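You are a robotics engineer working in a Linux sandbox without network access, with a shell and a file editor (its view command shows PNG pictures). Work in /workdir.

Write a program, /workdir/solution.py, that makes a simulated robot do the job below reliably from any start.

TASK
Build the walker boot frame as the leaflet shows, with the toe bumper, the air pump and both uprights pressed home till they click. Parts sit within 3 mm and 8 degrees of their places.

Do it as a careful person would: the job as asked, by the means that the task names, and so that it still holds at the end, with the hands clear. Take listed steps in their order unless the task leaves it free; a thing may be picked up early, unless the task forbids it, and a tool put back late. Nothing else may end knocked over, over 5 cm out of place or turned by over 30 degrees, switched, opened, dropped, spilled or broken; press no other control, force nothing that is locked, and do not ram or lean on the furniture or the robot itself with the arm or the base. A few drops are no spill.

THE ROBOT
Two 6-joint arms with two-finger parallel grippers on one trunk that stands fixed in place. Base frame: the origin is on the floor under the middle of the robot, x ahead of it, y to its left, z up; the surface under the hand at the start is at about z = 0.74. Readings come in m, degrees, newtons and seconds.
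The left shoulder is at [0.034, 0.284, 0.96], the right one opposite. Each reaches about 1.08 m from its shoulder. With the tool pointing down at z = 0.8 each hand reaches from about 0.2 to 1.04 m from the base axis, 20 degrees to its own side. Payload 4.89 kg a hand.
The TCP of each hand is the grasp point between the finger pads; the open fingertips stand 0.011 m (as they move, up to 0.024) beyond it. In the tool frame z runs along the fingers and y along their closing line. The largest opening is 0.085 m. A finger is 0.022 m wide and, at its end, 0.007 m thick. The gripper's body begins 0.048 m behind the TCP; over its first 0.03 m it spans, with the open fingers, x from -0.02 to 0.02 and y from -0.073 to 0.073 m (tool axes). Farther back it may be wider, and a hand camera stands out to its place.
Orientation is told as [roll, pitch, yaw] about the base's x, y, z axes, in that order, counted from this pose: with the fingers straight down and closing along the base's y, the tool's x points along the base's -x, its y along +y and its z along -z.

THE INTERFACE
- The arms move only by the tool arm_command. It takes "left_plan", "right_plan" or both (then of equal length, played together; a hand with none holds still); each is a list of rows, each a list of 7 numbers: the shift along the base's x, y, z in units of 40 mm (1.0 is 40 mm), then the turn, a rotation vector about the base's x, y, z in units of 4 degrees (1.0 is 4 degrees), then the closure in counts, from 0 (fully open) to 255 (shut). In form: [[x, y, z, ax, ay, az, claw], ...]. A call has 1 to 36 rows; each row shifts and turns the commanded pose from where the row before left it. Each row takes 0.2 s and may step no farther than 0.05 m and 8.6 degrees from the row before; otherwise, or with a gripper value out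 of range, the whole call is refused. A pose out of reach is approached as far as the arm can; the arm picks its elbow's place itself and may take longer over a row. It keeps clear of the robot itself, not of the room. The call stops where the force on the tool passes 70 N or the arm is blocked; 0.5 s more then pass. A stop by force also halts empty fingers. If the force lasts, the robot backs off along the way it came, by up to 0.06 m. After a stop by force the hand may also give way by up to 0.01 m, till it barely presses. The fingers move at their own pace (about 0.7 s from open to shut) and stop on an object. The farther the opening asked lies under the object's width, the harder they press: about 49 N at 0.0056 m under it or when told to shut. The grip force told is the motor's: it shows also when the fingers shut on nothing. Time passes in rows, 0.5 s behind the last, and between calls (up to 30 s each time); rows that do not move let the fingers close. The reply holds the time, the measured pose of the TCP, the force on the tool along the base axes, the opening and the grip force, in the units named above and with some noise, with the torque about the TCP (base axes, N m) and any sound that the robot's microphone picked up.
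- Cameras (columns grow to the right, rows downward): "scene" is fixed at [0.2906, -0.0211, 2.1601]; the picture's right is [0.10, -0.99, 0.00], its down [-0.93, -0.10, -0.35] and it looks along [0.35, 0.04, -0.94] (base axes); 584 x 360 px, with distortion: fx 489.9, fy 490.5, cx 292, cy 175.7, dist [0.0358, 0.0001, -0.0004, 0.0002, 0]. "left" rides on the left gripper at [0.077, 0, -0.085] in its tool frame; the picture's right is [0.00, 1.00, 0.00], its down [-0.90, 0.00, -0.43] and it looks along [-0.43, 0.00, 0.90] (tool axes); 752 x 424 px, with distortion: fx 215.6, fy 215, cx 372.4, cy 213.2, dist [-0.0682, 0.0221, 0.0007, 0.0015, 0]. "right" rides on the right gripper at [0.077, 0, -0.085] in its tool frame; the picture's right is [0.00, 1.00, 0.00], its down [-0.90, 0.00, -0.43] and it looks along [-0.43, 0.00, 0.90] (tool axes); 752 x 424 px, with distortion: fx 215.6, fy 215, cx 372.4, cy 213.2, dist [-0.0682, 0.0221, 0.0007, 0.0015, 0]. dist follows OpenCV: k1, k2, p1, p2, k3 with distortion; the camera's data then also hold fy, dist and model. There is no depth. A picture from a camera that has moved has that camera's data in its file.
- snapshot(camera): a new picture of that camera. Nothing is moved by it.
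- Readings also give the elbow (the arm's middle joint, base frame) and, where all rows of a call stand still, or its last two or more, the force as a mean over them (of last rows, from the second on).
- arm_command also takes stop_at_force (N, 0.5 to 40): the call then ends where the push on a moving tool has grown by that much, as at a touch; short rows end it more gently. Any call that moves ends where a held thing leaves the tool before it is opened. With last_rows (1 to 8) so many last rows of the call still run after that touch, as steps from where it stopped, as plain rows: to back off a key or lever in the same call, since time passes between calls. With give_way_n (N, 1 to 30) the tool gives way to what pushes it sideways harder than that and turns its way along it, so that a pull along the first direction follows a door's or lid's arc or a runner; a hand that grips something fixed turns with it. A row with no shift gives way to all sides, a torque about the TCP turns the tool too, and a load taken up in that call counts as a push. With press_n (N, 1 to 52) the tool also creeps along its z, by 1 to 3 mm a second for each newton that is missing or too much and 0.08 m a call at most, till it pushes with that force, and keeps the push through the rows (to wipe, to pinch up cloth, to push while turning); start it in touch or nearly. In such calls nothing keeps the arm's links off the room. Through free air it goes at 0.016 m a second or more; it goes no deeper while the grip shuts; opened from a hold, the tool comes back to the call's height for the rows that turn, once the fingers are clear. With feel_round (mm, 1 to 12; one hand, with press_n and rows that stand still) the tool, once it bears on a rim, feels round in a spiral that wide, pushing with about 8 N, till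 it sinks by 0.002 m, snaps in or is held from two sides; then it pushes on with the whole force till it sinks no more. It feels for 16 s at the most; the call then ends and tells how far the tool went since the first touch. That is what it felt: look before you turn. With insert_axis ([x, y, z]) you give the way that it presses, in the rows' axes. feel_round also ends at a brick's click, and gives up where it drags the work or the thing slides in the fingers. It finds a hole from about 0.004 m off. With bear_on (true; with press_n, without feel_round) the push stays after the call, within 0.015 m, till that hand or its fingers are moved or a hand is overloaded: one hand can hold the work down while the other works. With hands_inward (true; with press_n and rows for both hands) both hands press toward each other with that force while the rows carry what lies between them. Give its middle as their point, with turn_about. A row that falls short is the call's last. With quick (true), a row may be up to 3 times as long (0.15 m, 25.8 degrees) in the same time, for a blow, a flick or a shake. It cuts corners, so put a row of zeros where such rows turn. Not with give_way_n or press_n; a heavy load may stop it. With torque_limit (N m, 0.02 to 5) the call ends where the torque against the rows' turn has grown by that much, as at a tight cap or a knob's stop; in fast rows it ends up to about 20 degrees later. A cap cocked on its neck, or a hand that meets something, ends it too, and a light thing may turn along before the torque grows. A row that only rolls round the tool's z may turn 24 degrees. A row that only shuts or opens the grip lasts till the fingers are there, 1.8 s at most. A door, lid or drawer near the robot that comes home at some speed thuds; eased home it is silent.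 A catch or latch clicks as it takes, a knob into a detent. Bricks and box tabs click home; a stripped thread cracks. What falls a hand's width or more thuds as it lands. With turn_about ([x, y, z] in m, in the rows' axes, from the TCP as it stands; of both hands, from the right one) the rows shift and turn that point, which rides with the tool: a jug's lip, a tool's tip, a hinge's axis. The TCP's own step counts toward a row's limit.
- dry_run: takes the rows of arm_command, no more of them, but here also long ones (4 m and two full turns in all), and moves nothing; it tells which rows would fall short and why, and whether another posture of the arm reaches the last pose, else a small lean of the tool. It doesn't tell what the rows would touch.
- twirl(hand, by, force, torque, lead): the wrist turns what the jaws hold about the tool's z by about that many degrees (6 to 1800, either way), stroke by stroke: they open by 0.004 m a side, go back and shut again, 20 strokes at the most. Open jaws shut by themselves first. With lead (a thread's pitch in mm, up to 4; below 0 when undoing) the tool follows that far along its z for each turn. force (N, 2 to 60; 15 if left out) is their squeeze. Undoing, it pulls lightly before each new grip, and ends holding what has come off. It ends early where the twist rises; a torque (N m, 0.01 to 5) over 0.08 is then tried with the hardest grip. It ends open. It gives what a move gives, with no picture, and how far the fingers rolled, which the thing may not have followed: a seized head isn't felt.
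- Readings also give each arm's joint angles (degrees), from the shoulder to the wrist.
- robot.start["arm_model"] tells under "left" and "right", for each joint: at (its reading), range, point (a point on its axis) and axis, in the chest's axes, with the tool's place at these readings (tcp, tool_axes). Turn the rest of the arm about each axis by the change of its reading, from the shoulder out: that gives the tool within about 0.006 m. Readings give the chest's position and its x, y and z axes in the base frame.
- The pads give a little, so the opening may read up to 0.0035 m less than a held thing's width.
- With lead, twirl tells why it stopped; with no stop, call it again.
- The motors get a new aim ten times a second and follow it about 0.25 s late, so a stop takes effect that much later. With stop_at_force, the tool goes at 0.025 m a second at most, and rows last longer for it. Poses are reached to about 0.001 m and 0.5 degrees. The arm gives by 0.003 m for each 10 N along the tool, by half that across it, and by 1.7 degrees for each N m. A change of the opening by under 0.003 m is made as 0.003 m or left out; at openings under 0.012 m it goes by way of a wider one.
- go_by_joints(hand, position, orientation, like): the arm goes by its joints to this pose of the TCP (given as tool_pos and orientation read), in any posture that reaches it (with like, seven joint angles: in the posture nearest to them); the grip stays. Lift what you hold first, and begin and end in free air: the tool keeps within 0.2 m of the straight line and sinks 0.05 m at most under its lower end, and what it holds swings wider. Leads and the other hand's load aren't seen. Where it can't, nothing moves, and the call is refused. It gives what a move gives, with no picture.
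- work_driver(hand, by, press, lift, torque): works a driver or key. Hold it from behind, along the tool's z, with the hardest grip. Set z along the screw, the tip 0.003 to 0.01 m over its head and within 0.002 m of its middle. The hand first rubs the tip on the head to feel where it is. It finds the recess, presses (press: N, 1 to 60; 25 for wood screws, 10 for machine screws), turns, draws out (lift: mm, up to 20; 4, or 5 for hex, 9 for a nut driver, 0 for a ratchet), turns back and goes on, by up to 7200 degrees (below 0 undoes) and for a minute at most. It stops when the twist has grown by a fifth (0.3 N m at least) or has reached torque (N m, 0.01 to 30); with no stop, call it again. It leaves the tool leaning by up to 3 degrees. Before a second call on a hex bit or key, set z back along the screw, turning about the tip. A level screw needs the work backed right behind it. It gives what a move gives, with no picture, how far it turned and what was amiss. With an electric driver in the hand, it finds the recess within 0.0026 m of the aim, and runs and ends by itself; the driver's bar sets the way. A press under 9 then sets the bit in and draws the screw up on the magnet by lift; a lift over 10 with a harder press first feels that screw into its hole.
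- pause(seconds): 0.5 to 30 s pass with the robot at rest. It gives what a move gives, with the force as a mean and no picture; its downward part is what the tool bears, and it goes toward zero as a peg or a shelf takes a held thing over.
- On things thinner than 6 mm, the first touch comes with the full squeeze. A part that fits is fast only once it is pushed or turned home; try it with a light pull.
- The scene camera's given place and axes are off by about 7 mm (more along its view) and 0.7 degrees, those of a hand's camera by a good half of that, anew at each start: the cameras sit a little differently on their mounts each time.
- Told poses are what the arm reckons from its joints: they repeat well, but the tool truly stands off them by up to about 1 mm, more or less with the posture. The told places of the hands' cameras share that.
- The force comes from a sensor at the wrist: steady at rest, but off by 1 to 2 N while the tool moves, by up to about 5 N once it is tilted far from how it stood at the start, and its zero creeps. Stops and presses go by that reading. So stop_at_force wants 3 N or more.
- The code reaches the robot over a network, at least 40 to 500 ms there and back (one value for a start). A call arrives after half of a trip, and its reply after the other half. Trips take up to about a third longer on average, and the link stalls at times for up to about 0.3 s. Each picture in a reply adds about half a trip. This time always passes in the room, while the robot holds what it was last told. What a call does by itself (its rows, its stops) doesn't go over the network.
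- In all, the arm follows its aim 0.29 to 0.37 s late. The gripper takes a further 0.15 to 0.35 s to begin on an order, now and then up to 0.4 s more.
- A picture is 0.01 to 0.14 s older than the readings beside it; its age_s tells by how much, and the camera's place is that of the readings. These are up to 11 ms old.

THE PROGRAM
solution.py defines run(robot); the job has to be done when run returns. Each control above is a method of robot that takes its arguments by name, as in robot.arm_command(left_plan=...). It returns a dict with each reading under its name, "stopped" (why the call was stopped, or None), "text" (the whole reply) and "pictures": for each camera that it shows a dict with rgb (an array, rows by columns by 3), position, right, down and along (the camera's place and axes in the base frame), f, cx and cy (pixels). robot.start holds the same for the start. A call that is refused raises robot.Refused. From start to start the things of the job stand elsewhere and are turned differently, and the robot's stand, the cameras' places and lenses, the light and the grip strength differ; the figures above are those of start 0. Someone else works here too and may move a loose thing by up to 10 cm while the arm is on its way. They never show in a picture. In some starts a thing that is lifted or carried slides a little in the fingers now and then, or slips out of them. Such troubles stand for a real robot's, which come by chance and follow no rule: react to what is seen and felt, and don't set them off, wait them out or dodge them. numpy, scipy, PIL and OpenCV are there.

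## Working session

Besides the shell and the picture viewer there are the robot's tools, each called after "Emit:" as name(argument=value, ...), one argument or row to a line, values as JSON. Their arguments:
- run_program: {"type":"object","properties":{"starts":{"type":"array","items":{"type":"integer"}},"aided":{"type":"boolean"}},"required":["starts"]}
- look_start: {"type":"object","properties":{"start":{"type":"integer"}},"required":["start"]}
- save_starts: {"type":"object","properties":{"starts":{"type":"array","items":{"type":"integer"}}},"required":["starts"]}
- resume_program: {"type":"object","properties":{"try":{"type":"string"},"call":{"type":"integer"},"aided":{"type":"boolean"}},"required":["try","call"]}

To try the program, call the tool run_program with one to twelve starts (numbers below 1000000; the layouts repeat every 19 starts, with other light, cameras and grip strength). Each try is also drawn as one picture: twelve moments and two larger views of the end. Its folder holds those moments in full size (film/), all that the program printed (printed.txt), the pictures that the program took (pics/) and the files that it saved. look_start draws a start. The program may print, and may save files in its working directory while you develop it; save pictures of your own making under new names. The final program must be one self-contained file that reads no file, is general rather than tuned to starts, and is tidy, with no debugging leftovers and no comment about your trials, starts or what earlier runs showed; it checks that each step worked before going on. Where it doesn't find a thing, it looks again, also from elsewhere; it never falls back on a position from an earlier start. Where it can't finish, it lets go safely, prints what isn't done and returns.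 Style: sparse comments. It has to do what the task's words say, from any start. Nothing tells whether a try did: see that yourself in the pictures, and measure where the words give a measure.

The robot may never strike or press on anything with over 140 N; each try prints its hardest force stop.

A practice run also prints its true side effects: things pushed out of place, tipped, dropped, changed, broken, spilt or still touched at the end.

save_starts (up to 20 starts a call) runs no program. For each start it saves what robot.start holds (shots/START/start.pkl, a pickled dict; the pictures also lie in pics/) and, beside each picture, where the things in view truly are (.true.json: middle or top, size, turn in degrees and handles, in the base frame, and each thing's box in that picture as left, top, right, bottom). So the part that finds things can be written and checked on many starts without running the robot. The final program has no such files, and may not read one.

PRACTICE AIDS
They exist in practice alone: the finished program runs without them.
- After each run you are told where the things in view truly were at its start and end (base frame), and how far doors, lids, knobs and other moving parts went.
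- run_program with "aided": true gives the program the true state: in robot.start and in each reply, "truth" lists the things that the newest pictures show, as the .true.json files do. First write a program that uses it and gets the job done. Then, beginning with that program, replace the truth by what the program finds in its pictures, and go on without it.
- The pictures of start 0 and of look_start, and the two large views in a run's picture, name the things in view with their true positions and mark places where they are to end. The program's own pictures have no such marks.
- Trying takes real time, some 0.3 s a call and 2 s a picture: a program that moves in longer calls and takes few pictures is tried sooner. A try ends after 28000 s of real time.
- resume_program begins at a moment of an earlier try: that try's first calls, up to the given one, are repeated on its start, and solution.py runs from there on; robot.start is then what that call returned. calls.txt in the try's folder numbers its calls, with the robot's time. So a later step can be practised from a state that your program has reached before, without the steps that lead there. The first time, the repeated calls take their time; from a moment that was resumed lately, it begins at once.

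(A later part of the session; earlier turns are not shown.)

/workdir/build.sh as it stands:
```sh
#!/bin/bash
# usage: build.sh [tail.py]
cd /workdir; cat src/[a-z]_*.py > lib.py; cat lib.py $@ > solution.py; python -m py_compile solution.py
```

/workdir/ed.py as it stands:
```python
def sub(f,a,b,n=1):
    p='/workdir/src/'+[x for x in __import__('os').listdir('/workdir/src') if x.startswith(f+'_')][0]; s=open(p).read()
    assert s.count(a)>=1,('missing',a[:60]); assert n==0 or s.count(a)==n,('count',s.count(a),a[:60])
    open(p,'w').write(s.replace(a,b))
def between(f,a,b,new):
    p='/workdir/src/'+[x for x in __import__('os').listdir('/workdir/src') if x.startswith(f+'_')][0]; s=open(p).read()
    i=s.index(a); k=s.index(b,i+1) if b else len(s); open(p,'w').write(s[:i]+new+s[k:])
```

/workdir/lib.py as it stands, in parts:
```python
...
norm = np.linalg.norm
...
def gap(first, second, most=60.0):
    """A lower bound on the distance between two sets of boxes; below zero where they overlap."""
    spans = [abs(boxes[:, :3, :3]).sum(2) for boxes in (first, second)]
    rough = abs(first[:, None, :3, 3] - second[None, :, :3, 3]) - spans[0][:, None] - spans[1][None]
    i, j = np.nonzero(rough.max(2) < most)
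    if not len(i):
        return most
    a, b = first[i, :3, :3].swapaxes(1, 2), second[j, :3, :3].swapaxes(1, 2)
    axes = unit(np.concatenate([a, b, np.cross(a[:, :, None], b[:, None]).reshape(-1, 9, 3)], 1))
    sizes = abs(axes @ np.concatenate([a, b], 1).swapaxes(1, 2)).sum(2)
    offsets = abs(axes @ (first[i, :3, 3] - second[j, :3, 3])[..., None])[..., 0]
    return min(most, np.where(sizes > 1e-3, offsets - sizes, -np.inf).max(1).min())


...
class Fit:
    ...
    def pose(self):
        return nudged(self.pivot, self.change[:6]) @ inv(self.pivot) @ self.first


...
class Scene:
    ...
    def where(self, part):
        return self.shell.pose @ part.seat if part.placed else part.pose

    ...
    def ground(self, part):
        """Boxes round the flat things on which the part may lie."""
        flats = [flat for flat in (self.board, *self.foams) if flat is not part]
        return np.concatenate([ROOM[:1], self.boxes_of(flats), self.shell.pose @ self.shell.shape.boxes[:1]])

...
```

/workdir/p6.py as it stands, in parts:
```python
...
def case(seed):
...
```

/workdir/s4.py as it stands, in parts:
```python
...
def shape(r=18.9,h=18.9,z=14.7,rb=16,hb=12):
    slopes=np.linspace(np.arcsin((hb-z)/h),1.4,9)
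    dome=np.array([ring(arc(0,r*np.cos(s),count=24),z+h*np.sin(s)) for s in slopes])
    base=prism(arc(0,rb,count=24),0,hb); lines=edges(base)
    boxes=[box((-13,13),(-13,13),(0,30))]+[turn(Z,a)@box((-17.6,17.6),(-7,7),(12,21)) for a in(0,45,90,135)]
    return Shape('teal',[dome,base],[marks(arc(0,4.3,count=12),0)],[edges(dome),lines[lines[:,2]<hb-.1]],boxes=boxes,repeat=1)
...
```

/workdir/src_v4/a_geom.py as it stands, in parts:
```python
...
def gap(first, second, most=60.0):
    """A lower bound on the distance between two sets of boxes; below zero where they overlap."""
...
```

```bash
cd /workdir && sed -n '/^def peg_holes/,/^def tip_shape/p' src/b_shapes.py; cat > /tmp/t2.py <<'EOF'
import sys; sys.path.insert(0,'/workdir')
from p6 import *
j,p,tag=case(15); print(p.pose.round(1), [ (b[2,3].round(1),abs(b[2,:3]).sum().round(1)) for b in j.ground(p)], [q.placed for q in j.steps])
EOF
python /tmp/t2.py
```

```text
def peg_holes(top):
    return [marks(arc(x, 3.5, count=12), z) for x in (0, 30) for z in (0, top)]


def insole_shape():
    half = [(221.5, 0), (220.2, 17), (211.9, 34), (194, 43.4), (170, 46), (146, 41.9), (104, 29.3), (80, 28.6),
            (50, 33.7), *arc(16.1, 35.7, 90, 180, 8)]
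    spans = [((-17, 60), 33), ((60, 125), 29), ((125, 219), 43)]
    return Shape("navy", [prism(mirrored(half), 0, 8)], peg_holes(8),
                 boxes=[box(x, (-y, y), (0, 8)) for x, y in spans])


def wedge_shape(colour, end):
    half = [(end, 29, 1.5), (end - 26, 29, 9), *ring(arc(11.3, 29, 90, 180, 8), 9)]
    top = mirrored(half)
    return Shape(colour, [prism(top[:, :2], 0, top[:, 2])], peg_holes(9))


def upright_shape():
    half = [(215, 12.6), (211, 15.8), (150, 15.8), (150, 18.8), (85, 18.8), (85, 21.8), (4, 21.8), (0, 18.6)]
    spans = [((0, 85), 22), ((85, 150), 19), ((150, 215), 16)]
    return Shape("grey", [prism(mirrored(half), -2.8, 2.8)], boxes=[box(x, (-y, y), (-3, 3)) for x, y in spans])


def guide_shape(colour, length, slot):
    body = prism(oblong(length / 2 - 0.4, 7.8, 1.9), 0, 28)
    return Shape(colour, [body], [marks(oblong(slot / 2, 3.6), z) for z in (0, 28)], repeat=180)


def tip_shape():
[[  0.3   0.   -0.9 913.8]
 [ -0.9   0.   -0.3  13.1]
 [  0.    1.    0.  776.8]
 [  0.    0.    0.    1. ]] [(np.float64(670.0), np.float64(70.0)), (np.float64(744.0), np.float64(4.0)), (np.float64(752.8), np.float64(4.8)), (np.float64(752.8), np.float64(4.8)), (np.float64(752.8), np.float64(4.8)), (np.float64(752.8), np.float64(4.8)), (np.float64(776.0), np.float64(4.0)), (np.float64(776.0), np.float64(4.0)), (np.float64(776.0), np.float64(4.0)), (np.float64(784.5), np.float64(4.5)), (np.float64(793.5), np.float64(4.5)), (np.float64(802.5), np.float64(4.5)), (np.float64(754.5), np.float64(14.5))] [True, True, True, True, True, True, True, True, False, False, False, False, False, False]
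```

```bash
cd /workdir && sed -n 1,42p src/a_geom.py; cat >> /tmp/t2.py <<'EOF'
G=j.ground(p); B=p.pose@p.shape.boxes
print([round(gap(B,g[None]),3) for g in G])
EOF
python /tmp/t2.py | tail -1
```

```text
"""Builds the walker boot frame in the leaflet's order. Lengths are in mm, angles in degrees."""
import functools
import itertools

import cv2
import numpy as np
from scipy.spatial.transform import Rotation

TABLE = 740.0
X, Y, Z = np.eye(3)
inv = np.linalg.inv
norm = np.linalg.norm


class Trouble(Exception):
    """A step did not work."""


# ---------------------------------------------------------------- geometry

def unit(v):
    return v / (norm(v, axis=-1, keepdims=True) + 1e-12)


def frame(axes=np.eye(3), origin=(0, 0, 0)):
    pose = np.eye(4)
    pose[:3, :3], pose[:3, 3] = axes, origin
    return pose


def shift(x=0.0, y=0.0, z=0.0):
    return frame(origin=(x, y, z))


def turn(axis, degrees=1.0):
    return frame(Rotation.from_rotvec(np.multiply(axis, degrees), degrees=True).as_matrix())


def carry(pose, points):
    return np.asarray(points) @ pose[:3, :3].T + pose[:3, 3]


[np.float64(29.0), 60.0, 60.0, 60.0, 60.0, 60.0, 60.0, np.float64(2.473), np.float64(-0.568), np.float64(8.373), np.float64(35.273), 60.0, np.float64(-0.0)]
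```

```bash
cd /workdir && export OMP_NUM_THREADS=1; (python p2.py 0 1 2 3 4 5 6 7 8 > /tmp/b1.txt & python p2.py 9 10 11 12 13 14 15 16 17 18 > /tmp/b2.txt; wait); cat > /tmp/e1.py <<'EOF'
from ed import *
sub('a','np.where(sizes > 1e-3, offsets - sizes, -np.inf)','np.where(norm(axes, axis=2) > 0.99, offsets - sizes, -np.inf)')
EOF
python /tmp/e1.py; ./build.sh; (python p2.py 0 1 2 3 4 5 6 7 8 > /tmp/a1.txt & python p2.py 9 10 11 12 13 14 15 16 17 18 > /tmp/a2.txt; wait); cat /tmp/b1.txt /tmp/b2.txt | sed 's/ [0-9]*s$//' > /tmp/b.txt;  cat /tmp/a1.txt /tmp/a2.txt | sed 's/ [0-9]*s$//' > /tmp/a.txt; diff /tmp/b.txt /tmp/a.txt | cut -c1-260 | head -20; grep -c '!!' /tmp/a.txt; timeout 400 python p6.py 48 why
```

```text
0
0 wide side at(69,115) yaw109 {'reach': 336}
2 tip side at(-37,19) yaw17 {}
4 narr down at(2,119) yaw15 {'reach': 320}
6 wide side at(-28,-8) yaw67 {}
8 tip side at(107,83) yaw142 {'reach': 68}
14 tip end at(-24,12) yaw155 {}
16 narr side at(-69,103) yaw28 {'reach': 80}
20 tip side at(107,103) yaw81 {'reach': 128}
22 narr side at(-31,-17) yaw143 {}
24 wide side at(14,96) yaw157 {'reach': 120}
26 tip side at(-51,-26) yaw128 {}
32 tip side at(16,86) yaw58 {'reach': 52}
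36 wide side at(-22,114) yaw73 {'reach': 120}
38 tip side at(-48,13) yaw114 {}
39 wide side at(-47,-5) yaw140 {}
40 narr side at(43,117) yaw11 {'reach': 360}
41 tip down at(61,-22) yaw149 {'reach': 142, 'good': 36, 'arm': 6}
43 narr side at(-45,-5) yaw81 {}
44 tip side at(-53,87) yaw174 {'reach': 40}
inside Counter({'ok': 14, 'push': 13, 'bad': 9}) behind Counter({'bad': 10, 'push': 2}) cpu max 21
```

```bash
cd /workdir && ls && wc -l src/*.py && cat build.sh dev.sh full.txt drop2.txt sm.sh lg.sh
```

```text
V.pkl
__pycache__
b1.py
b2.py
body.py
build.sh
c1.py
cal0.py
cal1.py
cal2.py
ckpt
d1.py
d2.py
d3.py
dev.py
dev.sh
dist.py
dl.py
drop.txt
drop2.txt
dv_survey.py
ed.py
efit.py
f1.py
f2.py
fallen
full.txt
fv.py
gr.py
harness.py
helpers.py
kin.py
lens0.pkl
lens1.pkl
lg.sh
lib.py
mont.py
off.py
p2.py
p3.py
p4.py
p5.py
p6.py
pics
plan1.py
r1.py
r2.py
r3.py
r4.py
r5.py
runs
s1.py
s2.py
s3.py
s4.py
s5.py
s6.py
s7.py
sec.sh
shots
show.py
sm.sh
solution.py
src
src_v1
src_v2
src_v3
src_v4
start0
t1.py
t2.py
t3.py
tab.py
tab2.py
v
wg.py
xlib.py
  114 src/a_geom.py
  184 src/b_shapes.py
  341 src/c_vision.py
  253 src/d_arm.py
  152 src/e_parts.py
  257 src/f_scene.py
  214 src/g_handling.py
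  334 src/h_job.py
 1849 total
#!/bin/bash
# usage: build.sh [tail.py]
cd /workdir; cat src/[a-z]_*.py > lib.py; cat lib.py $@ > solution.py; python -m py_compile solution.py
#!/bin/bash
# usage: dev.sh  (body of def go(j) on stdin)
cd /workdir; cat src/[a-z]_*.py > lib.py; python -m py_compile lib.py
{ echo "import sys; sys.path.insert(0,'/workdir')"; echo "from harness import *"; cat; echo; echo "def run(robot): session(robot,getattr(lib,'Job',Scene),go)"; } > solution.py; python -m py_compile solution.py
def go(j):
    lib.print=lambda *a: log('!!',*a)
    try:
        j.take_stock(); save(j,'stock')
        j.persist(j.draw_shell,j.shell); save(j,'shell')
        for p in j.steps:
            j.persist(j.fit_part,p); j.shell.shape.colour+=' '+p.shape.colour; save(j,p.name)
    except Trouble as e: log('!! STOPPED',e); print('STOPPED',e); save(j,'')
    log('END'); j.finish(); print('missing',[p.name for p in j.steps if not p.placed])
import random
ARMED=[None,0]
_send=lib.Arm.send
def send(self,strides,**o):
    if self.held is ARMED[0] and self.held and ARMED[1]>0 and len(strides)>3 and np.abs(strides).sum()>60 and not o and random.random()<P:
            k=max(1,int(random.uniform(.05,.98)*len(strides))); ARMED[1]-=1; c=self.claw
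            _send(self,strides[:k]); log('!! DROP at',pp(self.tool@self.held.grip))
            self.claw=counts(self.held.hold.open+3); _send(self,np.zeros((3,6))); self.claw=c; _send(self,np.zeros((3,6)))
            return 'the held thing left the tool'
    return _send(self,strides,**o)
lib.Arm.send=send
def go(j):
    lib.print=lambda *a: log('!!',*a)
    random.seed(int(j.reply['left_tool_pos'][0]*1e4)+SEED)
    if not j.surveyed:
        j.take_stock(); j.persist(j.draw_shell,j.shell); save(j,'shell')
    for p in j.steps:
        if p.placed: continue
        ARMED[:]=p,N(p)
        try:
            j.persist(j.fit_part,p); j.shell.shape.colour+=' '+p.shape.colour; save(j,p.name)
        except Trouble as e:
            log('!! STOPPED',e); print('STOPPED',e); pickle.dump(state(j),open('stop_%s.pkl'%p.name.replace(' ','_'),'wb'))
            if p not in j.sleeves: break
            j.finish()
        if p.name==LAST: save(j,''); return
    save(j,''); log('END'); j.finish(); print('missing',[p.name for p in j.steps if not p.placed])
#!/bin/bash
# summary of runs
for d in "$@"; do echo == $d; W=${W:-130} /workdir/lg.sh $d '!!|checkpoint|>> (secure|pat_down|relay|lay_aside)|<< (seated False|work_out)|slid by|Error' | grep -v "was stopped: the held" | sed 's/== checkpoint /OK /' | uniq | head -${N:-60}; done
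#!/bin/bash
# compact log of the last (or given) run: lg.sh [dir|-] [grep pattern]
cd /workdir; d=$1; [ -z "$d" -o "$d" = - ] && d=$(ls -d runs/* | tail -1)
grep -E "${2:-.}" $d/log.txt | grep -v ' snap ' | grep -Ev 'MOVED.* (88[345]|89[234]|94[89]|950|99[567])\].*->.* (88[345]|89[234]|94[89]|950|99[567])\]' | sed -E "s/\{'stop_at_force': ([0-9.]+)\}/sf\1/; s/stopped in row ([0-9]+) \((left|right) hand\): the force on the tool changed.*/TOUCH r\1/; s/-0\.0+([] ])/0\1/g; s/([[ ])0\.0+([] ])/\10\2/g; s/\[-?0 -?0 -?0\]//g; s/, 'insert_axis': \[0, 0, -1\]//; s/ T\[[^]]*\]//; s/ +/ /g" | cut -c1-${W:-210}
```

```bash
cd /workdir && cat src/a_geom.py src/b_shapes.py
```

```text
"""Builds the walker boot frame in the leaflet's order. Lengths are in mm, angles in degrees."""
import functools
import itertools

import cv2
import numpy as np
from scipy.spatial.transform import Rotation

TABLE = 740.0
X, Y, Z = np.eye(3)
inv = np.linalg.inv
norm = np.linalg.norm


class Trouble(Exception):
    """A step did not work."""


# ---------------------------------------------------------------- geometry

def unit(v):
    return v / (norm(v, axis=-1, keepdims=True) + 1e-12)


def frame(axes=np.eye(3), origin=(0, 0, 0)):
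    pose = np.eye(4)
    pose[:3, :3], pose[:3, 3] = axes, origin
    return pose


def shift(x=0.0, y=0.0, z=0.0):
    return frame(origin=(x, y, z))


def turn(axis, degrees=1.0):
    return frame(Rotation.from_rotvec(np.multiply(axis, degrees), degrees=True).as_matrix())


def carry(pose, points):
    return np.asarray(points) @ pose[:3, :3].T + pose[:3, 3]


def nudged(pose, by):
    """The pose shifted by by[:3] and turned by by[3:] in its own axes."""
    return pose @ shift(*by[:3]) @ turn(by[3:])


def stride(a, b):
    """Shift and rotation vector from pose a to pose b, in the base's axes."""
    spin = Rotation.from_matrix(b[:3, :3] @ a[:3, :3].T).as_rotvec(degrees=True)
    return np.r_[b[:3, 3] - a[:3, 3], spin]


def stepped(pose, by):
    """The pose shifted by by[:3] and turned by by[3:] in the base's axes."""
    return frame(turn(by[3:])[:3, :3] @ pose[:3, :3], pose[:3, 3] + by[:3])


def apart(a, b):
    by = stride(a, b)
    return norm(by[:3]), norm(by[3:])


def heading(direction):
    return np.degrees(np.arctan2(direction[1], direction[0]))


def hand_pose(at, side, lean=0.0):
    """Fingers down, the camera toward the heading 'side', the wrist leaning toward the camera."""
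    return shift(*at) @ turn(Z, side) @ turn(Y, lean) @ np.diag([1.0, -1.0, -1.0, 1.0])


def approach(tool):
    """The steepest way up from the tool's pose that keeps a part midway between the fingers."""
    return unit(Z - tool[2, 1] * tool[:3, 1])


def box(x, y, z):
    """A box as the matrix that maps the cube from -1 to 1 onto it."""
    ends = np.array([x, y, z], float)
    return frame(np.diag(abs(ends[:, 1] - ends[:, 0]) / 2), ends.mean(1))


def bar(a, b, half, beyond=0.0):
    along = unit(np.subtract(b, a))
    across = unit(np.cross(along, Z if abs(along[2]) < 0.9 else X))
    length = norm(np.subtract(b, a)) / 2 + beyond
    return frame(np.c_[along * length, across * half, np.cross(along, across) * half], np.add(a, b) / 2)


def gap(first, second, most=60.0):
    """A lower bound on the distance between two sets of boxes; below zero where they overlap."""
    spans = [abs(boxes[:, :3, :3]).sum(2) for boxes in (first, second)]
    rough = abs(first[:, None, :3, 3] - second[None, :, :3, 3]) - spans[0][:, None] - spans[1][None]
    i, j = np.nonzero(rough.max(2) < most)
    if not len(i):
        return most
    a, b = first[i, :3, :3].swapaxes(1, 2), second[j, :3, :3].swapaxes(1, 2)
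    axes = unit(np.concatenate([a, b, np.cross(a[:, :, None], b[:, None]).reshape(-1, 9, 3)], 1))
    sizes = abs(axes @ np.concatenate([a, b], 1).swapaxes(1, 2)).sum(2)
    offsets = abs(axes @ (first[i, :3, 3] - second[j, :3, 3])[..., None])[..., 0]
    return min(most, np.where(norm(axes, axis=2) > 0.99, offsets - sizes, -np.inf).max(1).min())


def hidden(eye, points, boxes, slack=2.0):
    """Which points lie more than 'slack' behind the surface of a box, seen from the eye."""
    into = inv(boxes)
    start = (into[:, :3, :3] @ eye + into[:, :3, 3])[:, None]
    rays = (points - eye) @ into[:, :3, :3].swapaxes(1, 2) + 1e-12
    low, high = (-1 - start) / rays, (1 - start) / rays
    enter, leave = np.minimum(low, high).max(2), np.maximum(low, high).min(2)
    return ((enter < leave) & (leave > 0) & (enter < 1 - slack / norm(points - eye, axis=1))).any(0)


# ---------------------------------------------------------------- the parts

def mirrored(half):
    """A closed outline from its half on the +y side, given from +x to -x."""
    half = np.array(half, float)
    return np.vstack([half, (half[half[:, 1] > 1e-6] * [1, -1, 1][:half.shape[1]])[::-1]])


def arc(x, radius, start=0, end=360, count=20):
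    angles = np.radians(np.linspace(start, end, count, endpoint=end - start < 360))
    return np.c_[x + radius * np.cos(angles), radius * np.sin(angles)]


def oblong(a, b, cut=0.0, at=(0, 0)):
    half = [(a, b - cut), (a - cut, b), (cut - a, b), (-a, b - cut)] if cut else [(a, b), (-a, b)]
    return mirrored(half) + at


def ring(outline, z):
    return np.c_[outline, np.broadcast_to(z, len(outline))]


def prism(outline, bottom, top):
    return np.array([ring(outline, bottom), ring(outline, top)])


def samples(a, b, first, second, widths, spacing):
    """Points along an edge: place, direction, both faces' normals, both faces' widths."""
    count = max(1, round(norm(b - a) / spacing))
    places = a + (np.arange(count)[:, None] + 0.5) / count * (b - a)
    return np.c_[places, np.tile(np.r_[unit(b - a), first, second, widths], (count, 1))]


def edges(rings, spacing=3.0, foot=True, sides=True):
    """The edges of a solid that is given as stacked outlines."""
    ahead = np.roll(rings, -1, 1)
    rise = np.diff(rings + ahead, axis=0) / 2
    flat = np.ones((1, rings.shape[1], 1))
    normals = np.concatenate([flat * -Z, unit(np.cross((ahead - rings)[:-1], rise)), flat * Z])
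    widths = np.concatenate([flat[..., 0] * 50, norm(rise, axis=2), flat[..., 0] * 50])
    lengths = norm(ahead - rings, axis=2)
    found = []
    for j, i in np.ndindex(rings.shape[:2]):
        if j or foot:
            found.append(samples(rings[j, i], ahead[j, i], *normals[j:j + 2, i], widths[j:j + 2, i], spacing))
        if j and sides:
            found.append(samples(rings[j - 1, i], rings[j, i], *normals[j, [i - 1, i]],
                                 lengths[j, [i - 1, i]], spacing))
    return np.vstack(found)


def marks(outline, z, spacing=3.0, closed=True):
    """Edges that show whenever their face does, such as a hole's rim. At z = 0 that face is the underside."""
    points, face = ring(outline, z), Z if z else -Z
    pairs = list(zip(points, np.roll(points, -1, 0)))
    return np.vstack([samples(a, b, face, face, (0, 0), spacing) for a, b in pairs[:None if closed else -1]])


def groove(outline, z):
    """A thin dark line round the sides. The widths mark it as such."""
    points = ring(outline, z)
    return np.vstack([samples(a, b, *[unit(np.cross(b - a, Z))] * 2, (0, -1), 1.5)
                      for a, b in zip(points, np.roll(points, -1, 0))])


class Shape:
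    """A kind of part: its solids, the colour of the first, the edges it shows and the boxes it fills."""

    def __init__(self, colour, solids, extra=(), lines=None, boxes=None, repeat=360):
        self.colour, self.solids, self.repeat = colour, solids, repeat
        self.edges = np.vstack([*(map(edges, solids) if lines is None else lines), *extra])
        bounds = [box(*zip(solid.min((0, 1)), solid.max((0, 1)))) for solid in solids]
        self.boxes = np.array(bounds if boxes is None else boxes)
        self.points = np.vstack([solid.reshape(-1, 3) for solid in solids])
        self.middle = (self.points.min(0) + self.points.max(0)) / 2
        self.size = np.ptp(self.points, axis=0)
        outline = edges(solids[0])[:, :3]
        self.core = 0.75 * outline + 0.25 * (outline.min(0) + outline.max(0)) / 2

    def turned(self, axis, degrees):
        return shift(*self.middle) @ turn(axis, degrees) @ shift(*-self.middle)


FLOOR, INSIDE, SOCKET_TOP, SOCKET_FOOT = 30.0, 32.0, 95.0, 45.5
SOCKET_X, SOCKET_Y = -47.0, 61.0
PEG_X, PEG_TOP = -94.85, 68.0
NIPPLE_X, NIPPLE_TOP, BOSS_TOP = -146.85, 72.0, 60.0
TONGUE_X, TONGUE_TOP = 143.1, 42.0


def shell_shape():
    side = [(116, 57.3, 46), (100, 57.9, 47.5), (75, 57.2, 49.8), (45, 55.7, 53), (15, 54.3, 55.9),
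            (-15, 52.9, 60.2), (-45, 51.7, 64.2), (-75, 50.1, 68.6)]
    radii = np.array([50.4, 50.9, 51.4, 51.7, 51.9, 52.0])[:, None]
    outer = np.vstack([side, ring(arc(0, 1, 105, 180, 6) * radii - [75, 0], 70.3)])
    inner = outer - np.vstack([np.tile(5.1 * Y, (8, 1)), ring(arc(0, 5.1, 105, 180, 6), 0)])
    rim = np.vstack([mirrored(outer), mirrored(inner)[::-1]])
    wall = prism(rim[:, :2], FLOOR, rim[:, 2])
    toe = [(163.3, 0), (161.5, 20), (156, 34.5), (147, 45.5), (135, 52.5), (122, 56)]
    sole = prism(mirrored(np.vstack([toe, outer[:, :2]])), 8, FLOOR)
    sockets = [prism(oblong(29, 9.4, 2.5, (SOCKET_X, y)), 0, SOCKET_TOP) for y in (-SOCKET_Y, SOCKET_Y)]
    boss = prism(arc(-143.9, 19.8), 20, BOSS_TOP)
    pins = [prism(arc(x, 3), 34, 62) for x in (PEG_X, PEG_X + 30)] + [prism(arc(NIPPLE_X, 3.9), 61, 68)]
    lines = [edges(wall, 4, False, False), marks(arc(-143.9, 19.8, 50, 310, 20), BOSS_TOP, closed=False),
             marks(np.vstack([np.array(toe[:0:-1]) * [1, -1], toe]), FLOOR, 4, False)]
    lines += [pin[abs(pin[:, 5]) > 0.9] for pin in map(edges, pins)]
    boxes = [box((-124, 150), (-50, 50), (0, FLOOR - 1)), box((-163, -127), (-18, 18), (20, BOSS_TOP - 1)),
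             box((-127, -123), (-20, 20), (FLOOR, 69))]
    for s in (-1, 1):
        lines += [marks(oblong(22.6, 3.65, 0, (SOCKET_X, s * SOCKET_Y)), SOCKET_TOP),
                  marks(oblong(29, 9.4, 2.5, (SOCKET_X, s * SOCKET_Y)), SOCKET_TOP)]
        boxes += [box((-75.5, -18.5), (s * 52, s * 70), (0, SOCKET_TOP - 0.5)),
                  box((-18, 50), (s * 49, s * 54), (FLOOR, 52)), box((50, 116), (s * 52, s * 57), (FLOOR, 46)),
                  box((-108, -76), (s * 42, s * 47), (FLOOR, 68)), box((-121, -108), (s * 20, s * 38), (FLOOR, 68))]
    return Shape("grey", [sole, wall, boss, *sockets], lines=lines, boxes=boxes)


def peg_holes(top):
    return [marks(arc(x, 3.5, count=12), z) for x in (0, 30) for z in (0, top)]


def insole_shape():
    half = [(221.5, 0), (220.2, 17), (211.9, 34), (194, 43.4), (170, 46), (146, 41.9), (104, 29.3), (80, 28.6),
            (50, 33.7), *arc(16.1, 35.7, 90, 180, 8)]
    spans = [((-17, 60), 33), ((60, 125), 29), ((125, 219), 43)]
    return Shape("navy", [prism(mirrored(half), 0, 8)], peg_holes(8),
                 boxes=[box(x, (-y, y), (0, 8)) for x, y in spans])


def wedge_shape(colour, end):
    half = [(end, 29, 1.5), (end - 26, 29, 9), *ring(arc(11.3, 29, 90, 180, 8), 9)]
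    top = mirrored(half)
    return Shape(colour, [prism(top[:, :2], 0, top[:, 2])], peg_holes(9))


def upright_shape():
    half = [(215, 12.6), (211, 15.8), (150, 15.8), (150, 18.8), (85, 18.8), (85, 21.8), (4, 21.8), (0, 18.6)]
    spans = [((0, 85), 22), ((85, 150), 19), ((150, 215), 16)]
    return Shape("grey", [prism(mirrored(half), -2.8, 2.8)], boxes=[box(x, (-y, y), (-3, 3)) for x, y in spans])


def guide_shape(colour, length, slot):
    body = prism(oblong(length / 2 - 0.4, 7.8, 1.9), 0, 28)
    return Shape(colour, [body], [marks(oblong(slot / 2, 3.6), z) for z in (0, 28)], repeat=180)


def tip_shape():
    profile = [(0, 0), (0, 21), (0.4, 22.5), (1.3, 23.6), (2.5, 24)]
    rings = [ring(oblong(21.85 - inset, 7.8 - inset, 2.6), z) for inset, z in profile]
    extra = [marks(oblong(16.5, 3.5), 0), groove(rings[0][:, :2], 16.25)]
    return Shape("white", [np.array(rings)], extra, repeat=180)


def bumper_shape():
    outline = mirrored([(16, 0), (14.3, 19.5), (8.5, 33.5), (-0.8, 44), (-15.5, 46.6)])
    rings = [ring(outline, 0), ring(outline, 22), ring(outline * [0.96, 0.985], 34), ring(outline * [0.88, 0.96], 36)]
    return Shape("black", [np.array(rings)], [marks(oblong(3, 14.5, 0, (-3.5, 0)), 0)],
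                 boxes=[box((-15.5, 15), (-25, 25), (0, 36)), box((-15.5, 5), (-46, 46), (0, 36))])


def pump_shape():
    slopes = np.radians(np.linspace(-19, 80, 9))
    bulb = np.array([ring(arc(0, 18.9 * np.cos(slope), count=24), 16.3 + 17 * np.sin(slope)) for slope in slopes])
    base = prism(arc(0, 16.2, count=24), 0, 10.8)
    foot = edges(base)
    boxes = [box((-11, 11), (-11, 11), (0, 26)), box((-5, 5), (-5, 5), (0, 32))]
    boxes += [turn(Z, angle) @ box((-17, 17), (-7, 7), (11, 21)) for angle in (0, 45, 90, 135)]
    return Shape("teal", [bulb, base], [marks(arc(0, 4.3, count=12), 0)], [edges(bulb), foot[foot[:, 2] < 10]], boxes, 1)


def board_shape():
    ribs = [box((x - 6, x + 6), (-53, 53), (8, 17.5)) for x in (-200, -100, 75, 186)]
    return Shape("brown navy grey", [prism(oblong(265, 56), 0, 8)], boxes=[box((-265, 265), (-56, 56), (0, 8)), *ribs],
                 repeat=180)


def leaflet_shape():
    """Known by the foot of its leaning face."""
    foot = np.array([ring(oblong(210, 15), 0), ring(oblong(210, 1, 0, (0, 15)), 50)])
    card = shift(0, -15) @ turn(X, -30) @ box((-210, 210), (0, 60), (0, 306))
    lines = edges(foot, 6)
    return Shape("white", [foot], lines=[lines[(lines[:, 1] < -14.9) | (abs(lines[:, 5]) > 0.5)]], boxes=[card])
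```

```bash
cd /workdir && cat src/c_vision.py
```

```text
# ---------------------------------------------------------------- seeing

MOUNT = shift(77, 0, -84.5) @ turn(Y, -25.5) @ turn(Z, 90)
WORKTOP = np.array([[610, -560], [1140, 620]])

# Against the table's colour: log red/green, log blue/green, tolerance, least and most log brightness.
COLOURS = {
    "green": (-0.81, -0.37, 0.35, -3, 3), "yellow": (0.09, -0.95, 0.40, -3, 3), "red": (0.89, 0.10, 0.40, -3, 3),
    "teal": (-0.85, 0.18, 0.35, -3, 3), "navy": (-0.23, 0.62, 0.20, -3, -0.3), "blue": (-0.52, 0.68, 0.28, -3, 3),
    "brown": (0.15, -0.19, 0.13, -3, 3), "grey": (-0.09, 0.19, 0.13, -1.1, 3), "white": (-0.08, 0.14, 0.10, -0.15, 3),
    "black": (-0.06, 0.16, 0.22, -5, -0.72),
}


def viewpoint(target, distance, side, lean):
    """The tool's pose from which its camera sees the target clear of the fingers."""
    pose = hand_pose((0, 0, 0), side, lean)
    sight = carry(pose @ MOUNT, distance * unit(np.array([0, -0.2, 1])))
    return shift(*(target - sight)) @ pose


class Lens:
    """A camera's departures from its data (mount, focal length, centre, distortion) and its colour cast."""
    SPREAD = np.array([5, 5, 5, 0.5, 0.5, 0.5, 0.003, 0.7, 0.7, 0.003])

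    def __init__(self):
        self.errors = np.zeros(10)
        self.tints = []


class View:
    """A hand camera's picture with the geometry that goes with it."""

    def __init__(self, picture, lens, fingers):
        self.picture, self.lens = picture, lens
        self.rgb = cv2.GaussianBlur(picture["rgb"].astype(np.float32), (0, 0), 0.6)
        self.grooves = cv2.morphologyEx(self.rgb.mean(2), cv2.MORPH_BLACKHAT, np.ones((5, 5)))
        axes = Rotation.from_matrix(np.transpose([picture[key] for key in ("right", "down", "along")]))
        self.told = frame(axes.as_matrix(), np.multiply(picture["position"], 1000))
        self.tool = self.told @ inv(MOUNT)
        self.fingers = self.tool @ fingers
        self.tones = self.table_tones()

    @property
    def eye(self):
        return carry(self.told, self.lens.errors[:3])

    def project(self, points, errors=None):
        errors = self.lens.errors if errors is None else errors
        local = carry(inv(nudged(self.told, errors[:6])), points)
        x, y = (local[..., i] / np.maximum(local[..., 2], 1e-3) for i in (0, 1))
        k1, k2, p1, p2, _ = self.picture["dist"]
        r = x * x + y * y
        gain = 1 + r * (k1 + errors[9] + r * k2)
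        flat = np.stack([x * gain + 2 * p1 * x * y + p2 * (r + 2 * x * x),
                         y * gain + 2 * p2 * x * y + p1 * (r + 2 * y * y)], -1)
        focal = np.array([self.picture["f"], self.picture["fy"]]) * (1 + errors[6])
        centre = np.array([self.picture["cx"], self.picture["cy"]]) - 0.5
        return np.clip(flat * focal + centre + errors[7:9], -1e4, 1e4)

    def inside(self, pixels, margin):
        return ((pixels > margin) & (pixels < np.subtract(self.rgb.shape[1::-1], 1 + margin))).all(-1)

    def open_to(self, points, blockers=(), slack=2.0):
        """Which points the camera has a free sight of."""
        free = self.inside(self.project(points), 2)
        boxes = np.concatenate([self.fingers, np.reshape(blockers, (-1, 4, 4))])
        free[free] = ~hidden(self.eye, points[free], boxes, slack)
        return free

    def table_tones(self):
        """Each pixel's two hue figures and its brightness, counted from those of the table."""
        logs = np.log(self.rgb + 8)
        tones = np.dstack([logs[..., 0] - logs[..., 1], logs[..., 2] - logs[..., 1], logs.mean(2)])
        points = grid(WORKTOP + [[20, 80], [-40, -60]], 10, TABLE).reshape(-1, 3)
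        column, row = self.project(points[self.open_to(points)]).astype(int).T
        seen = tones[row, column]
        if len(seen) > 1500 or not self.lens.tints:
            counts, *bins = np.histogram2d(*seen[:, :2].T, 80, [[-0.4, 0.4], [-0.6, 0.2]])
            peak = np.unravel_index(cv2.GaussianBlur(counts, (0, 0), 1.5).argmax(), counts.shape)
            self.lens.tints.append([bins[i][peak[i]] + 0.005 for i in (0, 1)])
        tint = np.median(self.lens.tints[-9:], 0)
        table = seen[norm(seen[:, :2] - tint, axis=1) < 0.06, 2]
        return tones - np.float32([*tint, np.median(table) if len(table) > 20 else 5.0])

    def likeness(self, shape, points):
        """From -1 where the picture is unlike the shape's colours at these points to 1 where it is like them."""
        tones = cv2.remap(self.tones, np.float32(self.project(points)), None, cv2.INTER_LINEAR)
        best = -1
        for red, blue, tolerance, least, most in map(COLOURS.get, shape.colour.split()):
            hue = 3 * (1 - np.hypot(tones[..., 0] - red, tones[..., 1] - blue) / tolerance)
            light = 8 * np.minimum(tones[..., 2] - least, most - tones[..., 2])
            best = np.clip(np.minimum(hue, light), best, 1)
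        return best

    def tinge(self, shape, pose, blockers):
        """How well the colour within the shape's outline suits it."""
        points = carry(pose, shape.core)
        points = points[self.open_to(points, blockers)]
        return self.likeness(shape, points[None]).mean() if len(points) else 0.0


def grid(corners, cell, z):
    xs, ys = (np.arange(corners[0][i], corners[1][i], cell) for i in (0, 1))
    return np.stack(np.meshgrid(xs, ys, [z], indexing="ij"), -1)[:, :, 0]


def trace(view, shape, pose, blockers, reach):
    """The shape's visible edge points, the picture's edges near them, their normals and their weights."""
    points, axes = carry(pose, shape.edges[:, :3]), pose[:3, :3]
    first, second, widths = shape.edges[:, 6:9], shape.edges[:, 9:12], shape.edges[:, 12:]
    sight = view.eye - points
    scale = view.picture["f"] / norm(sight, axis=1)
    facing = np.stack([(side @ axes.T * unit(sight)).sum(1) for side in (first, second)], 1)
    crease = ((first * second).sum(1) < 0.6) & ((facing * widths).min(1) * scale > 3)
    shown = np.where(widths[:, 0] > 0, (facing.prod(1) <= 0) | crease, facing[:, 0] > 0.25)
    pixels = view.project(points)
    along = view.project(points + 0.1 * shape.edges[:, 3:6] @ axes.T) - pixels
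    shown &= view.inside(pixels, reach + 4) & (norm(along, axis=1) > 0.03 * scale)
    own = pose @ shape.boxes if len(shape.solids) > 1 else np.empty((0, 4, 4))
    shown[shown] = view.open_to(points[shown], np.concatenate([blockers, own]))
    points, pixels, along = points[shown], pixels[shown], unit(along[shown])
    across = along[:, ::-1] * [1, -1]
    if not len(points):
        return points, pixels, across, np.zeros(0)
    offsets = np.arange(-reach - 1.5, reach + 1.6, 0.5)
    lines = pixels[:, None] + across[:, None] * offsets[:, None]
    profile = np.mean([cv2.remap(view.rgb, np.float32(lines + k * along[:, None]), None, cv2.INTER_CUBIC)
                       for k in (-1, 0, 1)], 0)
    depth = cv2.remap(view.grooves, np.float32(lines[:, 1:-1]), None, cv2.INTER_CUBIC).clip(0)
    slope = np.where(widths[shown, 1:] < 0, 0.6 * depth, norm(profile[:, 2:] - profile[:, :-2], axis=2))
    offsets = offsets[2:-2]
    before, here, after = slope[:, :-2], slope[:, 1:-1], slope[:, 2:]
    merit = ((here > before) & (here >= after)) * np.sqrt(here) * np.exp(-0.8 * (offsets / reach) ** 2)
    best = np.arange(len(points)), merit.argmax(1)
    before, here, after = before[best], here[best], after[best]
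    found = offsets[best[1]] + np.clip(0.25 * (before - after) / np.minimum(before - 2 * here + after, -1e-6), -1, 1)
    weights = (merit[best] > 0) * here ** 2 / (here ** 2 + 36)
    return points, pixels + across * found[:, None], across, weights


class Fit:
    """A shape's pose, free to move about a pivot by about 'spread', and how well the pictures bear it out.

    A seventh figure in 'spread' lets the shape's width along the pivot's y depart from 'squash'."""

    def __init__(self, shape, pose, spread, blockers, pivot=None, squash=1.0):
        self.shape, self.first, self.blockers, self.squash = shape, pose, blockers, squash
        self.spread = np.r_[spread, 1e-6][:7]
        self.pivot = shift(*carry(pose, shape.middle)) if pivot is None else pivot
        self.change = np.zeros(7)
        self.support = self.latest = 0.0
        self.seen = 0

    def drawn(self, change):
        narrowing = np.diag([1, self.squash + change[6], 1, 1])
        return nudged(self.pivot, change[:6]) @ narrowing @ inv(self.pivot) @ self.first

    @property
    def pose(self):
        return nudged(self.pivot, self.change[:6]) @ inv(self.pivot) @ self.first


def adjust(fit, views, reaches=(5, 3, 1.5, 1.5), lens=None, guesses=None):
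    """Moves the shape onto the edges in the views; given a lens, corrects that as well.

    'guesses' holds a pose for each view, by which the first round finds its edges."""
    spread = np.concatenate([fit.spread] + [Lens.SPREAD] * bool(lens))
    for reach in reaches:
        traces = []
        for view in views:
            pose = guesses[view] if guesses else fit.drawn(fit.change)
            points, *rest = trace(view, fit.shape, pose, fit.blockers, reach)
            traces.append((view, carry(inv(pose), points), *rest))
        widest, guesses = 20 if guesses else reach / 2, None

        def misses(values):
            drawn, errors = fit.drawn(values), values[7:] if lens else None
            return np.concatenate([((view.project(carry(drawn, points), errors) - pixels) * across).sum(1)
                                   for view, points, pixels, across, _ in traces])

        values = np.concatenate([fit.change] + ([lens.errors] if lens else []))
        weights = np.concatenate([entry[-1] for entry in traces])
        miss = misses(values)
        slopes = np.array([misses(values + 0.01 * step) - miss for step in np.diag(spread)]).T * 100
        step = np.zeros(len(values))
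        for width in np.geomspace(widest, max(0.3, reach / 6), 6):
            trust = 6 * weights / (1 + ((miss + slopes @ step) / width) ** 2)
            normal = slopes.T * trust @ slopes + np.eye(len(values))
            step = -np.linalg.solve(normal, slopes.T * trust @ miss + values / spread)
        values = values + step * spread
        fit.change, fit.seen = values[:7], len(weights)
        borne, count = weights * (abs(miss + slopes @ step) < 0.8), len(traces[-1][-1])
        fit.support, fit.latest = borne.sum() / max(fit.seen, 1), borne[fit.seen - count:].sum() / max(count, 1)
        if lens:
            lens.errors = values[7:]
    return fit


def hopped(fit, views, hops, spread):
    """The best fit that can be reached by hops of these sizes, as edges close together may trap a plain one."""
    pivot, steps = fit.pivot, [step for step in np.diag(hops) if step.any()]
    for _ in range(5):
        starts = [nudged(pivot, by) @ inv(pivot) @ fit.pose for by in (np.zeros(6), *steps, *-np.array(steps))]
        better = max((adjust(Fit(fit.shape, start, spread, fit.blockers, pivot, fit.squash), views, (5, 3, 1.5))
                      for start in starts), key=lambda entry: entry.support)
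        if better.support < fit.support + 0.03:
            break
        fit = better
    return fit


def follow(fit, view):
    """Fits a held part. A slide between the pads is taken only where it suits the picture clearly better."""
    best = hopped(adjust(fit, [view]), [view], (4, 0, 4, 0, 7, 0), (3, 0.1, 3, 0.1, 5, 0.1, 0.01))
    return best if best.support > max(0.55, fit.support + 0.04 + 6 / (fit.seen + 1)) else fit


def stencil(view, shape, pose, centre, cell, radius):
    """The shape as seen on a level plane round 'centre': positive within its outline, negative just outside."""
    mask = np.zeros((2 * radius + 1,) * 2, np.uint8)
    for solid in shape.solids:
        rays = carry(pose, solid) - view.eye
        flat = view.eye[:2] + rays[..., :2] * (centre[2] - view.eye[2]) / np.minimum(rays[..., 2:], -1)
        cells = np.int32(((flat - centre[:2]) / cell + radius)[..., ::-1] * 16)
        walls = np.stack([cells[:-1], np.roll(cells[:-1], 1, 1), np.roll(cells[1:], 1, 1), cells[1:]], 2)
        for face in (cells[0], cells[-1], *walls.reshape(-1, 4, 2)):
            cv2.fillPoly(mask, [face], 1, shift=4)
    border = cv2.dilate(mask, cv2.getStructuringElement(cv2.MORPH_ELLIPSE, (7, 7))) - mask
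    inner = mask * 2.0 - cv2.erode(mask, np.ones((7, 7)))
    return np.float32(inner / max(inner.sum(), 1) - border / max(border.sum(), 1)) / 2


def spot(view, shape, rest, blockers, corners, count=3):
    """Likely poses, with their scores, of a shape that lies as in 'rest' but for its place and heading."""
    level = carry(rest, shape.middle)[2]
    length, width = np.sort(np.ptp(carry(rest, shape.points), axis=0)[:2])[::-1]
    cell = np.clip(length / 70, 1.2, 6)
    radius = int((0.55 * length + 1.2 * np.ptp(carry(rest, shape.points)[:, 2])) / cell) + 5
    corners = np.clip(np.clip(corners, *WORKTOP), view.eye[:2] - 420, view.eye[:2] + 420)
    points = grid(corners + np.array([[-1], [1]]) * radius * cell, cell, level)
    rough = points[::3, ::3]
    free = view.open_to(rough.reshape(-1, 3), blockers).reshape(rough.shape[:2])
    evidence = view.likeness(shape, points)
    evidence *= cv2.resize(np.float32(free), evidence.shape[::-1])
    near, wide = (cv2.GaussianBlur(evidence, (0, 0), share * width / cell) for share in (0.3, 0.9))
    peaks = np.where(near > -0.2, near - 0.7 * wide, 0)[radius:-radius, radius:-radius]

    def best_near(at, yaws, slack):
        low = np.maximum(np.subtract(at, slack), radius)
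        high = np.minimum(np.add(at, slack + 1), np.subtract(evidence.shape, radius))
        window = evidence[low[0] - radius:high[0] + radius, low[1] - radius:high[1] + radius]
        results = []
        for yaw in yaws:
            kernel = stencil(view, shape, lying(points[at], yaw), points[at], cell, radius)
            scores = cv2.matchTemplate(window, kernel, cv2.TM_CCORR)
            results.append((scores.max(), tuple(low + np.unravel_index(scores.argmax(), scores.shape)), yaw))
        return max(results)

    def lying(place, yaw):
        return shift(*place) @ turn(Z, yaw) @ shift(*-carry(rest, shape.middle)) @ rest

    found = []
    pitch = np.degrees(8 * cell / length)
    for _ in range(count):
        if not peaks.size or peaks.max() < 0.15:
            break
        peak = np.unravel_index(peaks.argmax(), peaks.shape)
        cv2.circle(peaks, (int(peak[1]), int(peak[0])), int(0.6 * length / cell), 0, -1)
        yaws = np.arange(0, shape.repeat, pitch)
        _, at, yaw = best_near(tuple(np.add(peak, radius)), yaws, int(0.45 * length / cell))
        for around in (yaw, yaw + 180)[:1 + (shape.repeat > 180)]:
            fine = around + np.linspace(-1.5, 1.5, 13) * pitch if len(yaws) > 1 else yaws
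            score, place, exact = best_near(at, fine, 8)
            found.append((score, lying(points[place], exact)))
    return sorted(found, key=lambda entry: -entry[0])


class Shadow:
    """A view cast onto the table round a place: above zero where it shows the shape's colour, zero where unsure."""

    def __init__(self, view, shape, known, place, half, cell):
        self.eye, self.shape, self.corner, self.cell = view.eye, shape, place[:2] - half, cell
        self.points = grid([self.corner, place[:2] + half], cell, TABLE)
        rough = self.points[::2, ::2]
        free = view.open_to(rough.reshape(-1, 3), known).reshape(rough.shape[:2])
        free &= ((rough[..., :2] > WORKTOP[0] - 15) & (rough[..., :2] < WORKTOP[1] + 90)).all(2)
        self.map = view.likeness(shape, self.points)
        self.map *= cv2.resize(np.float32(free), self.map.shape[::-1])
        width = np.sort(shape.size)[1] / cell
        near, wide = (cv2.GaussianBlur(np.maximum(self.map, 0), (0, 0), share * width) for share in (0.25, 1.0))
        self.blots = near - wide

    def cells(self, points):
        rays = points - self.eye
        flat = self.eye[:2] + rays[:, :2] * (TABLE - self.eye[2]) / np.minimum(rays[:, 2:], -1)
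        return np.float32((flat - self.corner) / self.cell)[:, ::-1]

    def peaks(self, count):
        """The places on the table behind the likeliest patches of colour."""
        blots = self.blots.copy()
        for _ in range(count):
            row, column = map(int, np.unravel_index(blots.argmax(), blots.shape))
            if blots[row, column] > 0.2:
                yield self.points[row, column]
            cv2.circle(blots, (column, row), int(0.7 * self.shape.size.max() / self.cell), 0, -1)

    def overlap(self, pose):
        mask = np.zeros(self.map.shape, np.uint8)
        outline = cv2.convexHull(self.cells(carry(pose, self.shape.solids[0].reshape(-1, 3))))
        cv2.fillConvexPoly(mask, np.int32(np.clip(outline, -2000, 2000) * 16), 1, shift=4)
        return cv2.mean(self.map, mask)[0] * cv2.countNonZero(mask)


def outlined(shape, shadows, eye, place):
    """Poses, on the line from the eye to the place, whose outlines best cover the colour in all the shadows."""
    def cover(pose):
        return sum(shadow.overlap(pose) for shadow in shadows)

    def climb(pose):
        best = cover(pose)
        for size in (16, 8, 4, 2, 1):
            before = None
            while best != before:
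                before = best
                for by in size * steps:
                    moved = stepped(pose @ shift(*shape.middle), by) @ shift(*-shape.middle)
                    best, pose = max((best, pose), (cover(moved), moved), key=lambda entry: entry[0])
        return best, pose

    steps = np.vstack([np.eye(6), -np.eye(6)]) * np.repeat([1, 110 / shape.size.max()], 3)
    line = place + np.arange(2, 250, 3)[:, None] * (eye - place) / (eye[2] - place[2])
    agreement = sum(cv2.remap(shadow.blots, shadow.cells(line)[None], None, cv2.INTER_LINEAR) for shadow in shadows)
    centre = shift(*line[agreement.argmax()])
    starts = []
    for side in (np.eye(4), turn(X, 90), turn(Y, 90)):
        poses = [centre @ turn(Z, yaw) @ side @ shift(*-shape.middle) for yaw in range(0, 360, 12)]
        starts += [max(poses[first:first + 15], key=cover) for first in (0, 15)]
    return [pose for _, pose in sorted(map(climb, starts), key=lambda entry: -entry[0])[:4]]
```

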